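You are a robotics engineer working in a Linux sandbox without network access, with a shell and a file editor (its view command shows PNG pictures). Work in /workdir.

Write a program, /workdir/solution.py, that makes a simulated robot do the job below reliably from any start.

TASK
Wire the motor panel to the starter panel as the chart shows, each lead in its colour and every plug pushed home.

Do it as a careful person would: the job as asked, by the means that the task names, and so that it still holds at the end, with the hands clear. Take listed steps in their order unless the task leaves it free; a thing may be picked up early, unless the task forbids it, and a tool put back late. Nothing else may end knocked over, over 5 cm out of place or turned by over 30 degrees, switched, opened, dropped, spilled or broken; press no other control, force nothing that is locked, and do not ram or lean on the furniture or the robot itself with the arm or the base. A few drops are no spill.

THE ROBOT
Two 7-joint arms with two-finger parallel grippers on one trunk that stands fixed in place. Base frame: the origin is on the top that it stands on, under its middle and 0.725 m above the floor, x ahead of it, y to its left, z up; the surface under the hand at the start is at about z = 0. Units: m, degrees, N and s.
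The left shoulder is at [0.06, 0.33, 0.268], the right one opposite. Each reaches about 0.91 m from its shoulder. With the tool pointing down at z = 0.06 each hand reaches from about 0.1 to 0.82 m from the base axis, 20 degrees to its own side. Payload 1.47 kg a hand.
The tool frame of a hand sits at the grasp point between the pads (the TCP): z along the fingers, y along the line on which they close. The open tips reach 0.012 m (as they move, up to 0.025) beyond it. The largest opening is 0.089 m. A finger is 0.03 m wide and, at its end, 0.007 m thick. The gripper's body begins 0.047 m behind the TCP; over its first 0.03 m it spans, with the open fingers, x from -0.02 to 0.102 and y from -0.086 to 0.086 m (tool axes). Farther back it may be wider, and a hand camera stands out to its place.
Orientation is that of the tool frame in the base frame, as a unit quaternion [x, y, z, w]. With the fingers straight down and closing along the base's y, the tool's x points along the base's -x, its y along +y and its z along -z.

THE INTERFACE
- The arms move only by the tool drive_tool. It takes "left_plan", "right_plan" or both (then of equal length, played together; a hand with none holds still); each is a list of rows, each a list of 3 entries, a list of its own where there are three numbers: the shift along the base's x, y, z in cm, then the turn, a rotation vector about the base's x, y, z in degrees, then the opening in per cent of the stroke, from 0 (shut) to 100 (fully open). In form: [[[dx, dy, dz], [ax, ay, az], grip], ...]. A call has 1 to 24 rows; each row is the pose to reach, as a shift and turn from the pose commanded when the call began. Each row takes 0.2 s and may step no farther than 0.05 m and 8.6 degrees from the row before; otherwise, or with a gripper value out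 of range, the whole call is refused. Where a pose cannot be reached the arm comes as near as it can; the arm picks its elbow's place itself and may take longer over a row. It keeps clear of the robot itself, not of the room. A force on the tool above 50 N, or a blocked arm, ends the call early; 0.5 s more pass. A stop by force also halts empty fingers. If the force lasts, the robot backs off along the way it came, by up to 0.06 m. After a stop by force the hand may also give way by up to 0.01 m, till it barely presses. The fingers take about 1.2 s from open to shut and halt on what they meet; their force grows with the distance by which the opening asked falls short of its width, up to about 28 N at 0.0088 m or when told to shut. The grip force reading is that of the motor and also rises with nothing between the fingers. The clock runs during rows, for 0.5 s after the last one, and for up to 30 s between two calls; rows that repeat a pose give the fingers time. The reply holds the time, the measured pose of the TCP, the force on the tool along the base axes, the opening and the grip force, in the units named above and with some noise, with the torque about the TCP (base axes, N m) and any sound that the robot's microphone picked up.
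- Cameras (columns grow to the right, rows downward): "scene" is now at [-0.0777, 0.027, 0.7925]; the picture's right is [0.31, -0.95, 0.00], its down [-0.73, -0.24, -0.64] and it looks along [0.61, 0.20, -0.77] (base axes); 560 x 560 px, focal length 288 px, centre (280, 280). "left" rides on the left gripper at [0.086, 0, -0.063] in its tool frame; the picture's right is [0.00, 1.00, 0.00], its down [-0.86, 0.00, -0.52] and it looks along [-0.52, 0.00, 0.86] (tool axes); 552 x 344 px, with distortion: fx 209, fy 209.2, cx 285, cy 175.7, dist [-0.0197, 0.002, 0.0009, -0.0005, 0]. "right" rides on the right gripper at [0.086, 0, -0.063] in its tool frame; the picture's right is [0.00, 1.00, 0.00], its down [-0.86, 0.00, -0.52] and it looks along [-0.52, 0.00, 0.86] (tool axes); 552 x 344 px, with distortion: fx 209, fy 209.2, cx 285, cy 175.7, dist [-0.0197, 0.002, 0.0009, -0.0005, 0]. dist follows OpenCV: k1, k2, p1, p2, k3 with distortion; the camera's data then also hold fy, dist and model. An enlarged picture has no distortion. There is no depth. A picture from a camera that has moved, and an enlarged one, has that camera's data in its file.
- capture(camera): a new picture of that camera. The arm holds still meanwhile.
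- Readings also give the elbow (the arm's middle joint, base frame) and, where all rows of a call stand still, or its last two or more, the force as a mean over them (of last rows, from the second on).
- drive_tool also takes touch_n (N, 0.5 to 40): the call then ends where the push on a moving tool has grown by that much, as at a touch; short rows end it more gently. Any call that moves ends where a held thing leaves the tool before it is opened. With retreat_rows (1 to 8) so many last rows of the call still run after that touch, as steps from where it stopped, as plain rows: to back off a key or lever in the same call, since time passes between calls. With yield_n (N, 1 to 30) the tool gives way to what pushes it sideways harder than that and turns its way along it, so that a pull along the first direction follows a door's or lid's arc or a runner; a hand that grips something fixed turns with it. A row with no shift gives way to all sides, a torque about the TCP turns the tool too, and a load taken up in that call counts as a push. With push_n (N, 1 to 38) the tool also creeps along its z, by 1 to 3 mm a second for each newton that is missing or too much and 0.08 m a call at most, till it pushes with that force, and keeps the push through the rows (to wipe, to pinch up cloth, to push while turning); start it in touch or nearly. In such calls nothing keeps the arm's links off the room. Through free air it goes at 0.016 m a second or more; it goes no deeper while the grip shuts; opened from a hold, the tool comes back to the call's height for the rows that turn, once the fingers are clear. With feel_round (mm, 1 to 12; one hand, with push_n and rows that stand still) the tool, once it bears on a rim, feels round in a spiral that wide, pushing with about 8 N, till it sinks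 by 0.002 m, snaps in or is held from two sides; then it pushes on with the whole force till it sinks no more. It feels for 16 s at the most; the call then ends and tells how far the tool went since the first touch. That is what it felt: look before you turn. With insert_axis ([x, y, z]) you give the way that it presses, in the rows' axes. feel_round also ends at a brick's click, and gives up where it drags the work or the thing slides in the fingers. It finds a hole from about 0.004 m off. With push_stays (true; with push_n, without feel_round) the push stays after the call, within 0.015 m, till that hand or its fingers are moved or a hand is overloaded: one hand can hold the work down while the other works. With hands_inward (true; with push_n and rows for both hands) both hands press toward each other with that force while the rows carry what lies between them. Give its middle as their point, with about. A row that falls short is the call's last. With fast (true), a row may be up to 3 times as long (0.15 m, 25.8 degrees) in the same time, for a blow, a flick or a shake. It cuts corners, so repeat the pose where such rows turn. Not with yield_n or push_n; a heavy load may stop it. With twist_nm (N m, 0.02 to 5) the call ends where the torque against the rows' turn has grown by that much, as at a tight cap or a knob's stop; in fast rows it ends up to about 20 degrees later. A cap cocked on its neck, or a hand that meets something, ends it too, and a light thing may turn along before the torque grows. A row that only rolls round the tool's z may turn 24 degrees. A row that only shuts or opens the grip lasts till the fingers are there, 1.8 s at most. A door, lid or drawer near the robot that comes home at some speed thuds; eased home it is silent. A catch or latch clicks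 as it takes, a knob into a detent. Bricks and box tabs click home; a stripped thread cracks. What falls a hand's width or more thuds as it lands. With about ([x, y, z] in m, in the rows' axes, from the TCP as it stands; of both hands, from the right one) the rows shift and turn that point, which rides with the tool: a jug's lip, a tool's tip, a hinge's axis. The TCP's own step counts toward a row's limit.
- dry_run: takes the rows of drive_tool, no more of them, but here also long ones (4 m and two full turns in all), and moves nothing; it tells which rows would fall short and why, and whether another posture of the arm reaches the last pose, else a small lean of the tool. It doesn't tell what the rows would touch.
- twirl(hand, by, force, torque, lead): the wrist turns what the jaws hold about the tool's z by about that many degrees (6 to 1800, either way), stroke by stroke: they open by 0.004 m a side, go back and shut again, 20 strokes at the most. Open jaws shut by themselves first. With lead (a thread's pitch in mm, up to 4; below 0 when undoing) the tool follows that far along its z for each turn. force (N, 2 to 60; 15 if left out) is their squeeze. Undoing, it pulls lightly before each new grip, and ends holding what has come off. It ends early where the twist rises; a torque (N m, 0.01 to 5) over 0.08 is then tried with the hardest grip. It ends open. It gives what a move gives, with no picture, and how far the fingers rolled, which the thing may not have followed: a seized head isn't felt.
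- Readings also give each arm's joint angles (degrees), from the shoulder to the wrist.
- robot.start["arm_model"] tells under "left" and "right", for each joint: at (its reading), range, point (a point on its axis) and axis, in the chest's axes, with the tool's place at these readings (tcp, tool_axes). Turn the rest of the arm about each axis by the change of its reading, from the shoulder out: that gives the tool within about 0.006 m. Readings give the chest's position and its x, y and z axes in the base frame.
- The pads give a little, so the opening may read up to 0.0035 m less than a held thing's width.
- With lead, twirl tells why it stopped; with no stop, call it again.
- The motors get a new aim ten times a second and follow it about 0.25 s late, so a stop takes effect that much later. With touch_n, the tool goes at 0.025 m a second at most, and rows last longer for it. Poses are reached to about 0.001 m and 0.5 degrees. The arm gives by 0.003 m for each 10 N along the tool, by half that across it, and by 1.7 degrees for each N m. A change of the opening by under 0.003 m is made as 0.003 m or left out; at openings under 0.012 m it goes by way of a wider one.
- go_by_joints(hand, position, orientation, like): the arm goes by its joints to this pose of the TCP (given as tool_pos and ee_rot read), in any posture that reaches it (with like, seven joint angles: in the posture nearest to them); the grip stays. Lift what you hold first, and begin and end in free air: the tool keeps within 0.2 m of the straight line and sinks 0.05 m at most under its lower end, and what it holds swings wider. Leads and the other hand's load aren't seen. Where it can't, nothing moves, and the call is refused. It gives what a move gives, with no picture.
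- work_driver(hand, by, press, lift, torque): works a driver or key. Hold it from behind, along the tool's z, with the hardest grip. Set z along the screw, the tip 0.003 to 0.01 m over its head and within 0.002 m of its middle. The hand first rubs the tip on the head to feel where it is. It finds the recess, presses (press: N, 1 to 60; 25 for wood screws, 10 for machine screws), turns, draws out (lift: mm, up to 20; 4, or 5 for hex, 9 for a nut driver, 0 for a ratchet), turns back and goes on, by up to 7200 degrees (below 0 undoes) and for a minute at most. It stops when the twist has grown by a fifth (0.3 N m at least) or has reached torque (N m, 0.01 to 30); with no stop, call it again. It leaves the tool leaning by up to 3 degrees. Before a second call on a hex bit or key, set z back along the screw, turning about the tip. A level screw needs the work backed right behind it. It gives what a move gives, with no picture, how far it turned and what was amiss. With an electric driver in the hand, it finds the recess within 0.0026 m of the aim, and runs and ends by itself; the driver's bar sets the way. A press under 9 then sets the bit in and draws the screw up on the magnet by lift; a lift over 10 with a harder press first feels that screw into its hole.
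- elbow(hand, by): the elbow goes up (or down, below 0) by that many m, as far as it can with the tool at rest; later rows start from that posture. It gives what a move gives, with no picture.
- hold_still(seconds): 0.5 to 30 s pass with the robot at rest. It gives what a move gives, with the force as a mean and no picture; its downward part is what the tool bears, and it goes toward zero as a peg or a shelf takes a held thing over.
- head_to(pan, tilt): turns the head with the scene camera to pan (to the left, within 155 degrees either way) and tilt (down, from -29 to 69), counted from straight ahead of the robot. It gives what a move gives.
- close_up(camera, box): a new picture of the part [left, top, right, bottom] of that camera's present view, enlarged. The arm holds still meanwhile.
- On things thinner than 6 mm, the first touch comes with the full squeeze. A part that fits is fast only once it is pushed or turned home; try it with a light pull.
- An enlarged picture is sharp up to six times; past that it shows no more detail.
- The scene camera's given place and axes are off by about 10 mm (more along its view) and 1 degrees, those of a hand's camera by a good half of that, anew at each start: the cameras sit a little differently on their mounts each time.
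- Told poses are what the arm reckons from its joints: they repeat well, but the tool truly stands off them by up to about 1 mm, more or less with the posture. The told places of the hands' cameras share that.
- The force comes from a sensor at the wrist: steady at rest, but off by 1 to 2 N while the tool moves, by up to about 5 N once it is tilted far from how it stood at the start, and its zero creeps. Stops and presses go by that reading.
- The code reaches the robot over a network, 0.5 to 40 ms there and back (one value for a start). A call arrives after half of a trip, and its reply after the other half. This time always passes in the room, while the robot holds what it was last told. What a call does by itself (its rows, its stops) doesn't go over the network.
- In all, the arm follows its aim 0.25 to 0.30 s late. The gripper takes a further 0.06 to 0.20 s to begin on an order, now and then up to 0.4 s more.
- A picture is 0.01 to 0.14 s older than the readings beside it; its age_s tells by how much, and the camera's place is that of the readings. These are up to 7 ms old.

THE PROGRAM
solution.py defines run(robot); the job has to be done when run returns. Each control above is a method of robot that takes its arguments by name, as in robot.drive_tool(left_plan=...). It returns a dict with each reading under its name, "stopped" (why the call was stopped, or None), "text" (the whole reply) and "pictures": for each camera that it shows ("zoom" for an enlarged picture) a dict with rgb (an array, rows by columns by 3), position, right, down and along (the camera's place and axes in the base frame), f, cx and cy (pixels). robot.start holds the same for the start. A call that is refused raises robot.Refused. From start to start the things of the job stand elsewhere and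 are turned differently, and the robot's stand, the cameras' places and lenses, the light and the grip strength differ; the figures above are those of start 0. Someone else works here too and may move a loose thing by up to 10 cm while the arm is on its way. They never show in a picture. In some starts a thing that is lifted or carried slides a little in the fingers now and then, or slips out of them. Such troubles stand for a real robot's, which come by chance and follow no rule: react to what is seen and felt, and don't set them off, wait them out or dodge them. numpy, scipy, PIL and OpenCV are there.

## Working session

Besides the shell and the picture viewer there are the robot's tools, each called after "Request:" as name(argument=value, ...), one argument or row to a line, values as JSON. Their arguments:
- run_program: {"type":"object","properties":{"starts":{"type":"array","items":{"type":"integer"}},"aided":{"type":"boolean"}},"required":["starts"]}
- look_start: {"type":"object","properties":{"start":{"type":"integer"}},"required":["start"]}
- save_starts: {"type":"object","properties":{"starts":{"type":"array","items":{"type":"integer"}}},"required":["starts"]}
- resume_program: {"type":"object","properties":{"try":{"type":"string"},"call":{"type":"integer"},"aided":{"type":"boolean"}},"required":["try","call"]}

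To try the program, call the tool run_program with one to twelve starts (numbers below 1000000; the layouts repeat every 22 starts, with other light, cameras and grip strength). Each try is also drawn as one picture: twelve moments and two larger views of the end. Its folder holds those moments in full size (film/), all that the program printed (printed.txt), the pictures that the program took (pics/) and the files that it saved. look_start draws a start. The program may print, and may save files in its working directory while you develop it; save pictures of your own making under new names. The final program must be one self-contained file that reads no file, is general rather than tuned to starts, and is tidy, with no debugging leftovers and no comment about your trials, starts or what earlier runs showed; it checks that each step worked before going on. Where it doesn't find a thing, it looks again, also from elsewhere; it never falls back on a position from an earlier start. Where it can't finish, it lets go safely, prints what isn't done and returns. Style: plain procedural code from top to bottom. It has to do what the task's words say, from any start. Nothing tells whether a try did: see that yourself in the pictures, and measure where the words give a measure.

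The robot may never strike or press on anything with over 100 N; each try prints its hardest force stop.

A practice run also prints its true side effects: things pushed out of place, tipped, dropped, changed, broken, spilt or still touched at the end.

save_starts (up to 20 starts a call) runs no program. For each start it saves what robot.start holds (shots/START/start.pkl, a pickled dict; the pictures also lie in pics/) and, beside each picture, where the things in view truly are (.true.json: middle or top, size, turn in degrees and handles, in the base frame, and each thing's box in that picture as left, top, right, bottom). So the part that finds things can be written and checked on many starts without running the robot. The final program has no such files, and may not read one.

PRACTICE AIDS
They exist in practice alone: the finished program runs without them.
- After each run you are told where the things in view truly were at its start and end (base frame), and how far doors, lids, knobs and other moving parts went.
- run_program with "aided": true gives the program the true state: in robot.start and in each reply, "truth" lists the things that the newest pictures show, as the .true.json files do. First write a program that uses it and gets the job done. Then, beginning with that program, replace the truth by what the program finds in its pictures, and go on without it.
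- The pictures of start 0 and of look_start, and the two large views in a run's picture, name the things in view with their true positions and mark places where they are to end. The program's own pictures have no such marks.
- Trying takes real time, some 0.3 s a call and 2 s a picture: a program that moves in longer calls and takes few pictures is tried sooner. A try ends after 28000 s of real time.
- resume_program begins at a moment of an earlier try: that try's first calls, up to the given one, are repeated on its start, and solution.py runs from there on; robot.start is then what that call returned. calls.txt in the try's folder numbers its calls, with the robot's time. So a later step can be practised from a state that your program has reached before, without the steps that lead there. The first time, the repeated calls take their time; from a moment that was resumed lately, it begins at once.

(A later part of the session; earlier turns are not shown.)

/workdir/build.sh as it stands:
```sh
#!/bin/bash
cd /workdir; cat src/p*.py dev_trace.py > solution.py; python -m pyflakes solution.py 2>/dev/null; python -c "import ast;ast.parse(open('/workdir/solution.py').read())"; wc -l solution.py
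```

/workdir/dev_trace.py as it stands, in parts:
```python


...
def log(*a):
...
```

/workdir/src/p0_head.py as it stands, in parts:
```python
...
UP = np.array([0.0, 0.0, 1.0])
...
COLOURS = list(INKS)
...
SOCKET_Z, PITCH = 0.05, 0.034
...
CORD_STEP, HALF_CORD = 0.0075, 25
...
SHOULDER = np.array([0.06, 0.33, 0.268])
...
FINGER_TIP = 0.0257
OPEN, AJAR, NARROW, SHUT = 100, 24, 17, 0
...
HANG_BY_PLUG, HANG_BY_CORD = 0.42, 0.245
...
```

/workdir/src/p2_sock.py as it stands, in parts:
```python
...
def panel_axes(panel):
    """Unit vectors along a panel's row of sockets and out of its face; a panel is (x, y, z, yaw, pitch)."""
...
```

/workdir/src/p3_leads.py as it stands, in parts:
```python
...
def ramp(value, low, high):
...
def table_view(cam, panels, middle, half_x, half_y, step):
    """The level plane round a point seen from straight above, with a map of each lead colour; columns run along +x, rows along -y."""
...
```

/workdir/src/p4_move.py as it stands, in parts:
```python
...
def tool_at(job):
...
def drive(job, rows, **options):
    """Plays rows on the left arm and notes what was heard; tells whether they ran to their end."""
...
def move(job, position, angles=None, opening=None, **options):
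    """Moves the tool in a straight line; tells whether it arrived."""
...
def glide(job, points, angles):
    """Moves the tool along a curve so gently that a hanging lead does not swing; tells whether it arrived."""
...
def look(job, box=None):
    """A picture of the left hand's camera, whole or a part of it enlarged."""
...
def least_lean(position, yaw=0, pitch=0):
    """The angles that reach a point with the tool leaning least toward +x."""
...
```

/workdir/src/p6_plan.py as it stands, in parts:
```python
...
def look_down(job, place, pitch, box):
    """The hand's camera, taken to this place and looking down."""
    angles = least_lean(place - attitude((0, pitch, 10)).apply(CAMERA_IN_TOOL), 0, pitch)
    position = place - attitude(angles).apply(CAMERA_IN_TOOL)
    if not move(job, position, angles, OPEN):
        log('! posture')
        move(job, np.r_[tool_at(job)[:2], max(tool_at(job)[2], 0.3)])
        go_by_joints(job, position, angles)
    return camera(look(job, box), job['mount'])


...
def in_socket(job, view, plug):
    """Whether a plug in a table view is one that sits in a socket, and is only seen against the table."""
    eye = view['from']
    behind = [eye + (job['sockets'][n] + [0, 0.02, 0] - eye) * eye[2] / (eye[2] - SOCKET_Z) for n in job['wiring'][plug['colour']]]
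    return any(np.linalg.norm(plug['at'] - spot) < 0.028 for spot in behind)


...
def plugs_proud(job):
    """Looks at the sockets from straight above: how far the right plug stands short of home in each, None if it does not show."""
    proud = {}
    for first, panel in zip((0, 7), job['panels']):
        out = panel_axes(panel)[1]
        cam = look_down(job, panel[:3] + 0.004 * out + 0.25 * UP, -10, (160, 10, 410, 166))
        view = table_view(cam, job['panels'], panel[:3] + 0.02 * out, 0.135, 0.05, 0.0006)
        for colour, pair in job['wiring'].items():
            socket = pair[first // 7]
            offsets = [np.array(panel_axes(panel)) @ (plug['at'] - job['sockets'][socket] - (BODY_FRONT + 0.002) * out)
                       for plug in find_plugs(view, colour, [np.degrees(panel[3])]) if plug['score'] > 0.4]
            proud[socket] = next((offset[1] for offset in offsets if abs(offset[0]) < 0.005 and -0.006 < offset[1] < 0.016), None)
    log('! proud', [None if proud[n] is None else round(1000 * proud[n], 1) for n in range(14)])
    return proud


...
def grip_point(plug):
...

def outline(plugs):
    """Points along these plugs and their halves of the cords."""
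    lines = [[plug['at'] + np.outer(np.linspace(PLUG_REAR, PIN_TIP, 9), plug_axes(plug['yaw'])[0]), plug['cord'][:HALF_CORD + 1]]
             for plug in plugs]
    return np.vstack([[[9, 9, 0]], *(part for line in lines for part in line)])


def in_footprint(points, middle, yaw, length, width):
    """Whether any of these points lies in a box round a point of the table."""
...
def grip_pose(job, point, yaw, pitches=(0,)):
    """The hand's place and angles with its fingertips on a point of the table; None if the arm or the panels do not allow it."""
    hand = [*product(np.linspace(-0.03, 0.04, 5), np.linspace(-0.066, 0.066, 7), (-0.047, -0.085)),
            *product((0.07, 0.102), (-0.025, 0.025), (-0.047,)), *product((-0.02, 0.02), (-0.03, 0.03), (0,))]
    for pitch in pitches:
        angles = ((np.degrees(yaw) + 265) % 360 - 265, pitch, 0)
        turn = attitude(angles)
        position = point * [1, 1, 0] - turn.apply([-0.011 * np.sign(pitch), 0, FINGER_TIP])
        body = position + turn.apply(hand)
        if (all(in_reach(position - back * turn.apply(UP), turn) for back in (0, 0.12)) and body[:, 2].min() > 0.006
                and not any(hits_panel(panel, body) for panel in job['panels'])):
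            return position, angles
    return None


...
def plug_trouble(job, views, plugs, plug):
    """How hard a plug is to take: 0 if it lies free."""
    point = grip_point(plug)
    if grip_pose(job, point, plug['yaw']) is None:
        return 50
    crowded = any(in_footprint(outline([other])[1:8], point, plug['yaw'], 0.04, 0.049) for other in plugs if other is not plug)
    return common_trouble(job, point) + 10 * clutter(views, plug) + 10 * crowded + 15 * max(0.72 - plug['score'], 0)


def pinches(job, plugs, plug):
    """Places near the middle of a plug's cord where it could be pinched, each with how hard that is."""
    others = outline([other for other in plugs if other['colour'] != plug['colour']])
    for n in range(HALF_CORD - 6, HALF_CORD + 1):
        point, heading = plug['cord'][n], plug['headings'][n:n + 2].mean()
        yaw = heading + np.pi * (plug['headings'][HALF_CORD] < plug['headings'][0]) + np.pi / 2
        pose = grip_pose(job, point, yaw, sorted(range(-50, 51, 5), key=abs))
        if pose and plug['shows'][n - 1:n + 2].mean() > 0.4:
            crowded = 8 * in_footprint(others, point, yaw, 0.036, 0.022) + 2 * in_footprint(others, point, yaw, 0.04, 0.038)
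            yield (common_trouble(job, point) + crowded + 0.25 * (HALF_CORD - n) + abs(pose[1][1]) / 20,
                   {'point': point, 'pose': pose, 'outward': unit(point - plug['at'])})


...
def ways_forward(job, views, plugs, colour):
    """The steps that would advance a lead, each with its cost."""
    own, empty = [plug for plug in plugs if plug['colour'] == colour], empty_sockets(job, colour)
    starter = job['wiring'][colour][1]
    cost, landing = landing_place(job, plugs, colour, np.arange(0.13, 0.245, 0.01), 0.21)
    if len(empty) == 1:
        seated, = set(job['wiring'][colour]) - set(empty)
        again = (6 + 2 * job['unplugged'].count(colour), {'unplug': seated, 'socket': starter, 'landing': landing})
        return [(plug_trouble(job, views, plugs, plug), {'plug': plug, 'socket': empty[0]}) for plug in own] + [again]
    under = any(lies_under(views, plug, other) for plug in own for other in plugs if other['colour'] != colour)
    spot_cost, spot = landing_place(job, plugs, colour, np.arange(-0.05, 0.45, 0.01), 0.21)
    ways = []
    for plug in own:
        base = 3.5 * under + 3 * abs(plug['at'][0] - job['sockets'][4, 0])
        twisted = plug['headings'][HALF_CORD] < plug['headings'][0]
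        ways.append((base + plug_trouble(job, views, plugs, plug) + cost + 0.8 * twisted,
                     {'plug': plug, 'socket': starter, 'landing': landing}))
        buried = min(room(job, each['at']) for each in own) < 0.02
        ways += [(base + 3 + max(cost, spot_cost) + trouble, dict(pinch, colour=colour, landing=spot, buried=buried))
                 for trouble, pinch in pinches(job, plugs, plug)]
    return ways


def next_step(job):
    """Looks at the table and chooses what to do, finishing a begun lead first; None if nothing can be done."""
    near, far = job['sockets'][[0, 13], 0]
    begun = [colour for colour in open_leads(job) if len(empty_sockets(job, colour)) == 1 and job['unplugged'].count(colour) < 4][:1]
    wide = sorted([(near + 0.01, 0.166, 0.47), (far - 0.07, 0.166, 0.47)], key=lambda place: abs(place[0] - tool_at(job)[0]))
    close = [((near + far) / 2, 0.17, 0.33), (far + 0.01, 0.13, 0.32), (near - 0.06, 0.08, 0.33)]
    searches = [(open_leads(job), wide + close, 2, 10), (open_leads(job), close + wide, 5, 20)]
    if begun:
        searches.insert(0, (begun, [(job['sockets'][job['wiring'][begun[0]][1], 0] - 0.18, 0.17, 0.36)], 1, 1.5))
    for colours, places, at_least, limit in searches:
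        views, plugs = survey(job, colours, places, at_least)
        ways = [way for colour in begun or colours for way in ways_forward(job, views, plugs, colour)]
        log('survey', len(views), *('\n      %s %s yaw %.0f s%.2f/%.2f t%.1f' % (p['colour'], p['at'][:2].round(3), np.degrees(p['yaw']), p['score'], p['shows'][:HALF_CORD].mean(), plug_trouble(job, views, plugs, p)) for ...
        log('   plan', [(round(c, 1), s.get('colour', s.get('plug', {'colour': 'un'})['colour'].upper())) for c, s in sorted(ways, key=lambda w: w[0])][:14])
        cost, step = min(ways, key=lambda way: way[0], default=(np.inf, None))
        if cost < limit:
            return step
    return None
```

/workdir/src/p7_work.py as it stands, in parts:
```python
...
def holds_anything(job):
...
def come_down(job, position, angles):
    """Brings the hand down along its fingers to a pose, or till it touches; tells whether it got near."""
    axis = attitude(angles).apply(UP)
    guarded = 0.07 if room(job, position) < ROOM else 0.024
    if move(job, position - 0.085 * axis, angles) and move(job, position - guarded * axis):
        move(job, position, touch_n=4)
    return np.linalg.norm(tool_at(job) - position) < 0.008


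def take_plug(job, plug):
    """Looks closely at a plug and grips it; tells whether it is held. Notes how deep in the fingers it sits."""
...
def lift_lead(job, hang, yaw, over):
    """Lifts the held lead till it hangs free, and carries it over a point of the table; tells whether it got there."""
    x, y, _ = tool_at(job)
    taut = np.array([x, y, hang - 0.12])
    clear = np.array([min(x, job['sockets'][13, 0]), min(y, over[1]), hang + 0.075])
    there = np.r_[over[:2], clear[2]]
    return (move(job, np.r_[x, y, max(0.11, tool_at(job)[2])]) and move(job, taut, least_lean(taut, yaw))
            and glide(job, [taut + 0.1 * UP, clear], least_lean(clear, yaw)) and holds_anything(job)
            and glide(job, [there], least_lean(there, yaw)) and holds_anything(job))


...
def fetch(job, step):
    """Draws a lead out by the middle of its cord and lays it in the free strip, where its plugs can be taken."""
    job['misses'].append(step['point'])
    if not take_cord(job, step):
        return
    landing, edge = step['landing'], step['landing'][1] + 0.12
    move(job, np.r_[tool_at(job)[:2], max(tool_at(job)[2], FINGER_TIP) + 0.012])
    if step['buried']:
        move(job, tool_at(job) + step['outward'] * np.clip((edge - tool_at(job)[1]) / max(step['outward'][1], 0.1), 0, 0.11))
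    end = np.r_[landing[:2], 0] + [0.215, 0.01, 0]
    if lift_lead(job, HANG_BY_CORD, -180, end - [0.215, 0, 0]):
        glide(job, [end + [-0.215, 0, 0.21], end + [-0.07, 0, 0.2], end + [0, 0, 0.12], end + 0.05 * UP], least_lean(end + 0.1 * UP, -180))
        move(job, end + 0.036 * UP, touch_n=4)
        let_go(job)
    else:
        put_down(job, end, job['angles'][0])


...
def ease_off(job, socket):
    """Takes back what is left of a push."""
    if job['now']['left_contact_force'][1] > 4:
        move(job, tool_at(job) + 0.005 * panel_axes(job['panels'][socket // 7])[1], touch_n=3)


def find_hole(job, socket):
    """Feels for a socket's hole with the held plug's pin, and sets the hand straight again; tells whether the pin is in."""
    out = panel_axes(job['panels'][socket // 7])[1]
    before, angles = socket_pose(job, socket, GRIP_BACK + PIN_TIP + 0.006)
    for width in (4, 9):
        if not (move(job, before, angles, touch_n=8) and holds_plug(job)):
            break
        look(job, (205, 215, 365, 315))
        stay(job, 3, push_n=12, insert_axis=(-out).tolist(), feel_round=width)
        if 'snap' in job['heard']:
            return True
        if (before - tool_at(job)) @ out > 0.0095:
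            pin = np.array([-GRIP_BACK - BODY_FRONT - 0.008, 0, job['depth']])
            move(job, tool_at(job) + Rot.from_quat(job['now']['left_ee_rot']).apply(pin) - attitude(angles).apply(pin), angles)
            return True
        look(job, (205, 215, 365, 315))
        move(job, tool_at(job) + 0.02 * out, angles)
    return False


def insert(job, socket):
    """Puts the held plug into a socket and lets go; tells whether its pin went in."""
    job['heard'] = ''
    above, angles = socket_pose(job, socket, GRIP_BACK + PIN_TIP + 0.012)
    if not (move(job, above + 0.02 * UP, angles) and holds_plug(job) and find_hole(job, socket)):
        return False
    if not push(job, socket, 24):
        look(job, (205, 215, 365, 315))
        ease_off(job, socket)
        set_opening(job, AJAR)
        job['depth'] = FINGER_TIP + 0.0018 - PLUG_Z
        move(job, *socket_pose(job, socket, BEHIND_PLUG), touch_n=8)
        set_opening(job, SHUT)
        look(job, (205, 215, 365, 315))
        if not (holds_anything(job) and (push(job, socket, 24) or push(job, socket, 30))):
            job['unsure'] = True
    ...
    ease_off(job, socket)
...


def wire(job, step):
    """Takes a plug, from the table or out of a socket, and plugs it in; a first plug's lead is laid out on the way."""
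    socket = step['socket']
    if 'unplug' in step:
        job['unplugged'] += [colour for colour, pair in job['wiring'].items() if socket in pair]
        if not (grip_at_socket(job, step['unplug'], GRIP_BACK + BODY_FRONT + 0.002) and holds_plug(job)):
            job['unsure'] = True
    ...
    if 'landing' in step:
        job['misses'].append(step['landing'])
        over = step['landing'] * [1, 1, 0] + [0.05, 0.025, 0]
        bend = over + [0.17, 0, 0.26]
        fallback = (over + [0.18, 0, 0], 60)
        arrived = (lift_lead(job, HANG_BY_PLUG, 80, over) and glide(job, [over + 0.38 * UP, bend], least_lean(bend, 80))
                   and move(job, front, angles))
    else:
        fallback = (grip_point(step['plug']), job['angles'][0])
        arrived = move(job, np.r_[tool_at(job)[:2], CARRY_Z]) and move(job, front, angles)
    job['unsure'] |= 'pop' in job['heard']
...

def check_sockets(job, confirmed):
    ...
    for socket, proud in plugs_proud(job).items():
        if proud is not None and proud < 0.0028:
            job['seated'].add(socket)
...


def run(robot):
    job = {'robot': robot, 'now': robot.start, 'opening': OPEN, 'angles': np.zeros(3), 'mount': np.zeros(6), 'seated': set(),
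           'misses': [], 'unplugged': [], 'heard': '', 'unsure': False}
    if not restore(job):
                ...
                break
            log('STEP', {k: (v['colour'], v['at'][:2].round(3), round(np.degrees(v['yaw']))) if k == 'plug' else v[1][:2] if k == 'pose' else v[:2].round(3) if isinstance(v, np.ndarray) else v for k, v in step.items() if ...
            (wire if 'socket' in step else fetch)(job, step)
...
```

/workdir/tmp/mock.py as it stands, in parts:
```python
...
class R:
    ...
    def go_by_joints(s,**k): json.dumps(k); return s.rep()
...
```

View /workdir/tmp/a.png

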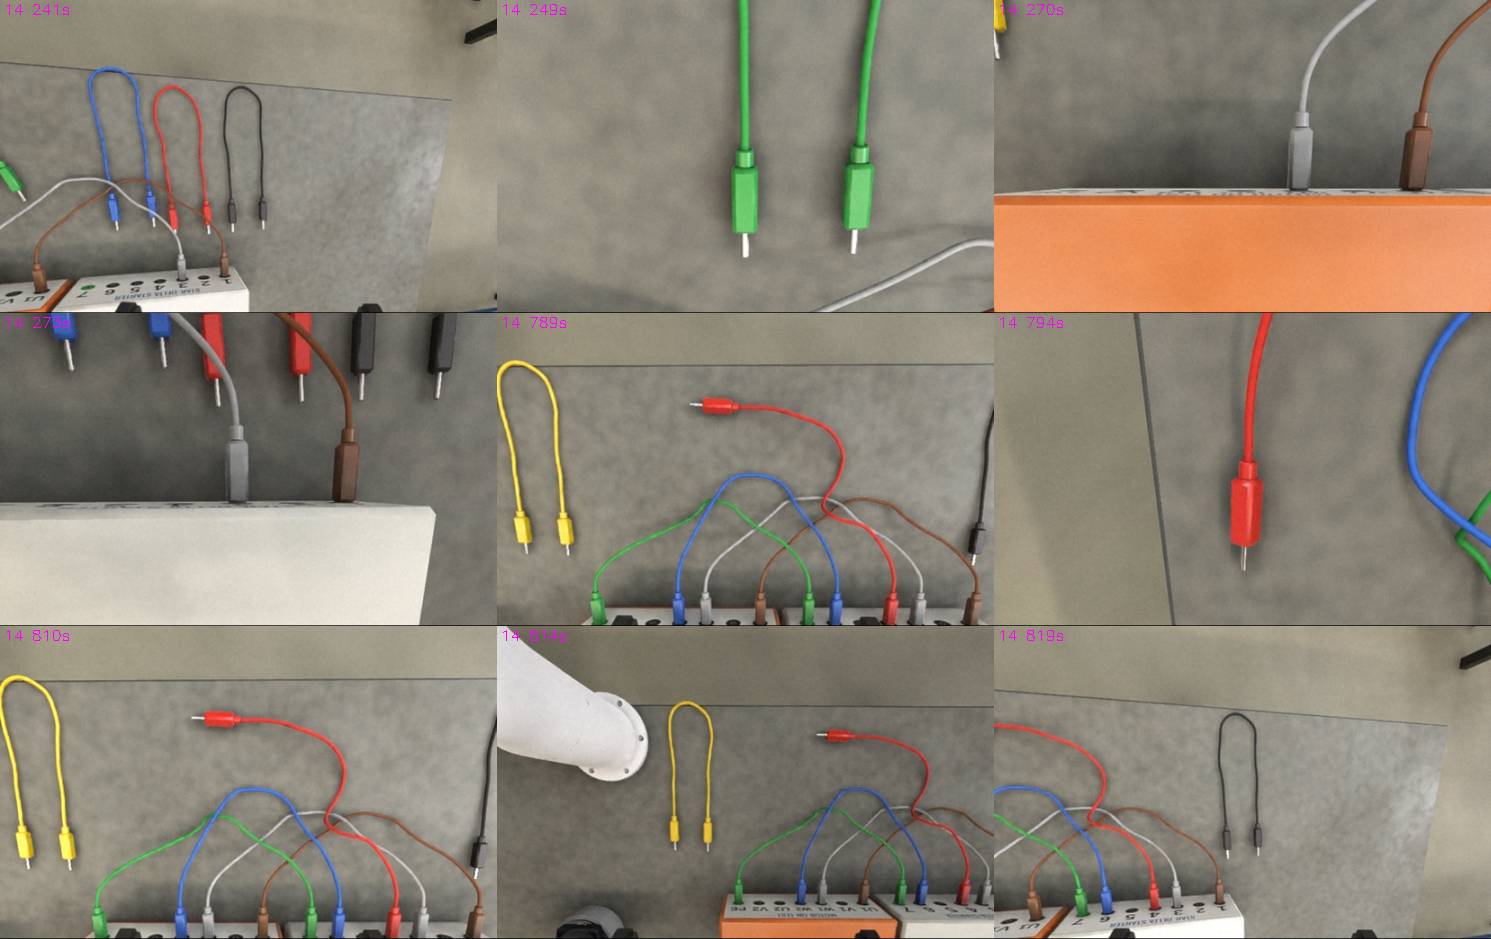

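```bash
cd /workdir && cp -r src src_v2 && python - <<'EOF'
import re
def sub(f,a,b):
    s=open(f).read(); assert s.count(a)==1,(f,a,s.count(a)); open(f,'w').write(s.replace(a,b))
P='src/p6_plan.py'; W='src/p7_work.py'; M='src/p4_move.py'
sub(P,"[-0.011 * np.sign(pitch), 0, FINGER_TIP]","[0.011 * np.sign(pitch), 0, FINGER_TIP]")
sub(P,'''    if not move(job, position, angles, OPEN):
        log('! posture')
        move(job, np.r_[tool_at(job)[:2], max(tool_at(job)[2], 0.3)])
        go_by_joints(job, position, angles)
''','''    if abs(job['now']['left_joint angles'][2]) > 60 or not move(job, position, angles, OPEN):
        log('! posture', job['now']['left_joint angles'][2])
        free = np.array([np.clip(tool_at(job)[0], 0.4, 0.6), 0.25, 0.33])
        move(job, free, opening=OPEN)
        go_by_joints(job, free, (0, 0, 0))
        move(job, position, angles)
''')
sub(P,'''    behind = [eye + (job['sockets'][n] + [0, 0.02, 0] - eye) * eye[2] / (eye[2] - SOCKET_Z) for n in job['wiring'][plug['colour']]]
    return any(np.linalg.norm(plug['at'] - spot) < 0.028 for spot in behind)
''','''    behind = eye + (job['sockets'][list(job['wiring'][plug['colour']])] + [0, 0.025, 0] - eye) * eye[2] / (eye[2] - SOCKET_Z)
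    return in_footprint(behind, plug['at'], 0, 0.08, 0.034)
''')
sub(P,'''        cam = look_down(job, panel[:3] + 0.004 * out + 0.25 * UP, -10, (160, 10, 410, 166))
        view = table_view(cam, job['panels'], panel[:3] + 0.02 * out, 0.135, 0.05, 0.0006)
''','''        cam = look_down(job, panel[:3] + 0.025 * out + 0.21 * UP, -5, (130, 0, 440, 194))
        view = table_view(cam, job['panels'], panel[:3] + 0.02 * out, 0.135, 0.05, 0.0005)
''')
sub(P,"+ 15 * max(0.72 - plug['score'], 0)","+ 12 * ramp(-plug['score'], -0.74, -0.62)")
sub(P,'''        twisted = plug['headings'][HALF_CORD] < plug['headings'][0]
        ways.append((base + plug_trouble(job, views, plugs, plug) + cost + 0.8 * twisted,
''','''        ways.append((base + plug_trouble(job, views, plugs, plug) + cost + 1.2 * (handedness(plug) < 0),
''')
sub(P,"yaw = heading + np.pi * (plug['headings'][HALF_CORD] < plug['headings'][0]) + np.pi / 2","yaw = heading + handedness(plug) * np.pi / 2")
sub(P,'''def outline(plugs):''','''def handedness(plug):
    """A cord keeps its bend: 1 if it turns left on its way from this plug, -1 if it turns right."""
    return 1 if plug['headings'][HALF_CORD] > plug['headings'][0] else -1


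def outline(plugs):''')
sub(P,'''        again = (6 + 2 * job['unplugged'].count(colour), {'unplug': seated, 'socket': starter, 'landing': landing})
''','''        missed_by = own[0]['at'][1] - landing[1] if own and own[0]['score'] > 0.7 else 0.07
        again = (6 + 2 * job['unplugged'].count(colour),
                 {'unplug': seated, 'colour': colour, 'socket': starter, 'landing': landing, 'missed by': missed_by})
''')
sub(P,"{'plug': plug, 'socket': empty[0]}","{'plug': plug, 'colour': colour, 'socket': empty[0]}")
sub(P,"{'plug': plug, 'socket': starter, 'landing': landing}","{'plug': plug, 'colour': colour, 'socket': starter, 'landing': landing}")
sub(P,"s.get('colour', s.get('plug', {'colour': 'un'})['colour'].upper())","'UN' if 'unplug' in s else s['colour'].upper() if 'plug' in s else s['colour']")

sub(W,'''    if move(job, position - 0.085 * axis, angles) and move(job, position - guarded * axis):
''','''    if move(job, position - 0.072 * axis, angles) and (guarded > 0.05 or move(job, position - guarded * axis)):
''')
sub(W,'''    if job['now']['left_contact_force'][1] > 4:
        move(job, tool_at(job) + 0.005 * panel_axes(job['panels'][socket // 7])[1], touch_n=3)
''','''    out = panel_axes(job['panels'][socket // 7])[1]
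    if np.dot(job['now']['left_contact_force'], out) > 4:
        drive(job, [[(0.3 * k * out).tolist(), [0, 0, 0], job['opening']] for k in range(1, 6)], touch_n=3)
''')
sub(W,'''    return (move(job, np.r_[x, y, max(0.11, tool_at(job)[2])]) and move(job, taut, least_lean(taut, yaw))
            and glide(job, [taut + 0.1 * UP, clear], least_lean(clear, yaw)) and holds_anything(job)
''','''    first_yaw = min(yaw, 60 + np.degrees(np.arctan2(y - SHOULDER[1], x - SHOULDER[0])))
    return (move(job, np.r_[x, y, max(0.11, tool_at(job)[2])]) and move(job, taut, least_lean(taut, first_yaw))
            and glide(job, [taut + 0.1 * UP, clear], least_lean(clear, first_yaw)) and holds_anything(job)
''')
sub(W,"end = np.r_[landing[:2], 0] + [0.215, 0.01, 0]","end = np.r_[landing[:2], 0] + [0.215, -0.005, 0]")
sub(W,'''    socket = step['socket']
    if 'unplug' in step:
        job['unplugged'] += [colour for colour, pair in job['wiring'].items() if socket in pair]
''','''    socket, colour = step['socket'], step['colour']
    if 'unplug' in step:
        job['unplugged'].append(colour)
''')
sub(W,'''        job['heard'] = ''
    elif not take_plug(job, step['plug']):
        job['misses'].append(grip_point(step['plug']))
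        return
''','''        job['heard'] = ''
        job['hangs'][colour][1] = np.clip(job['hangs'][colour][1] + 0.8 * step['missed by'], -0.06, 0.13)
    elif not take_plug(job, step['plug']):
        job['misses'].append(grip_point(step['plug']))
        return
    elif 'landing' in step:
        job['lay'][colour] = (55, 15)[(len(job['lay']) + int(job['sockets'][0, 0] * 1e5)) % 2]
        job['hangs'][colour] = -np.array([0.046, 0.041 * handedness(step['plug'])]) @ plug_axes(np.radians(job['lay'][colour]))
''')
sub(W,'''        job['misses'].append(step['landing'])
        over = step['landing'] * [1, 1, 0] + [0.05, 0.025, 0]
        bend = over + [0.17, 0, 0.26]
        fallback = (over + [0.18, 0, 0], 60)
        arrived = (lift_lead(job, HANG_BY_PLUG, 80, over) and glide(job, [over + 0.38 * UP, bend], least_lean(bend, 80))
                   and move(job, front, angles))
''','''        job['misses'].append(step['landing'])
        LAY_YAW = job['lay'][colour]
        over = step['landing'] * [1, 1, 0] - job['hangs'][colour]
        bend = step['landing'] * [1, 1, 0] + [0.22, -job['hangs'][colour][1], 0.26]
        fallback = (step['landing'] + [0.22, -0.02, 0], 55)
        log('! lay', LAY_YAW, handedness(step['plug']) if 'plug' in step else 0, job['hangs'][colour][:2].round(3))
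        arrived = (lift_lead(job, HANG_BY_PLUG, LAY_YAW, over) and look(job, (165, 0, 405, 150)) and look(job, (165, 0, 405, 150))
                   and glide(job, [over + 0.38 * UP, bend], least_lean(bend, LAY_YAW)) and move(job, front, angles))
''')
sub(W,"proud < 0.0028","proud < 0.0032")
sub(W,"'misses': [], 'unplugged': [], 'heard': '', 'unsure': False}","'misses': [], 'unplugged': [], 'hangs': {colour: np.zeros(3) for colour in COLOURS}, 'lay': {}, 'heard': '', 'unsure': False}")
sub(W,"if k != 'outward'})","if k != 'outward' and (k != 'colour' or 'plug' not in step)})")
EOF
python - <<'EOF'
import numpy as np
def plug_axes(yaw): return np.array([[np.sin(yaw), -np.cos(yaw), 0.0], [np.cos(yaw), np.sin(yaw), 0.0]])
for y in (80,55,15):
    print(y,[(-np.array([0.046,0.041*h])@plug_axes(np.radians(y))).round(3) for h in (1,-1)])
EOF
./build.sh; cd tmp; rm -f log.txt; python mock.py 2 11
```

```text
80 [array([-0.052, -0.032,  0.   ]), array([-0.038,  0.048,  0.   ])]
55 [array([-0.061, -0.007,  0.   ]), array([-0.014,  0.06 ,  0.   ])]
15 [array([-0.052,  0.034,  0.   ]), array([0.028, 0.055, 0.   ])]
1134 solution.py
seated 2 470.79999999999853
20.49425983428955
seated 2 511.7999999999983
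13.098083257675171
```

```bash
cd /workdir && echo 22 > steps.txt && ./build.sh
```

```text
1134 solution.py
```

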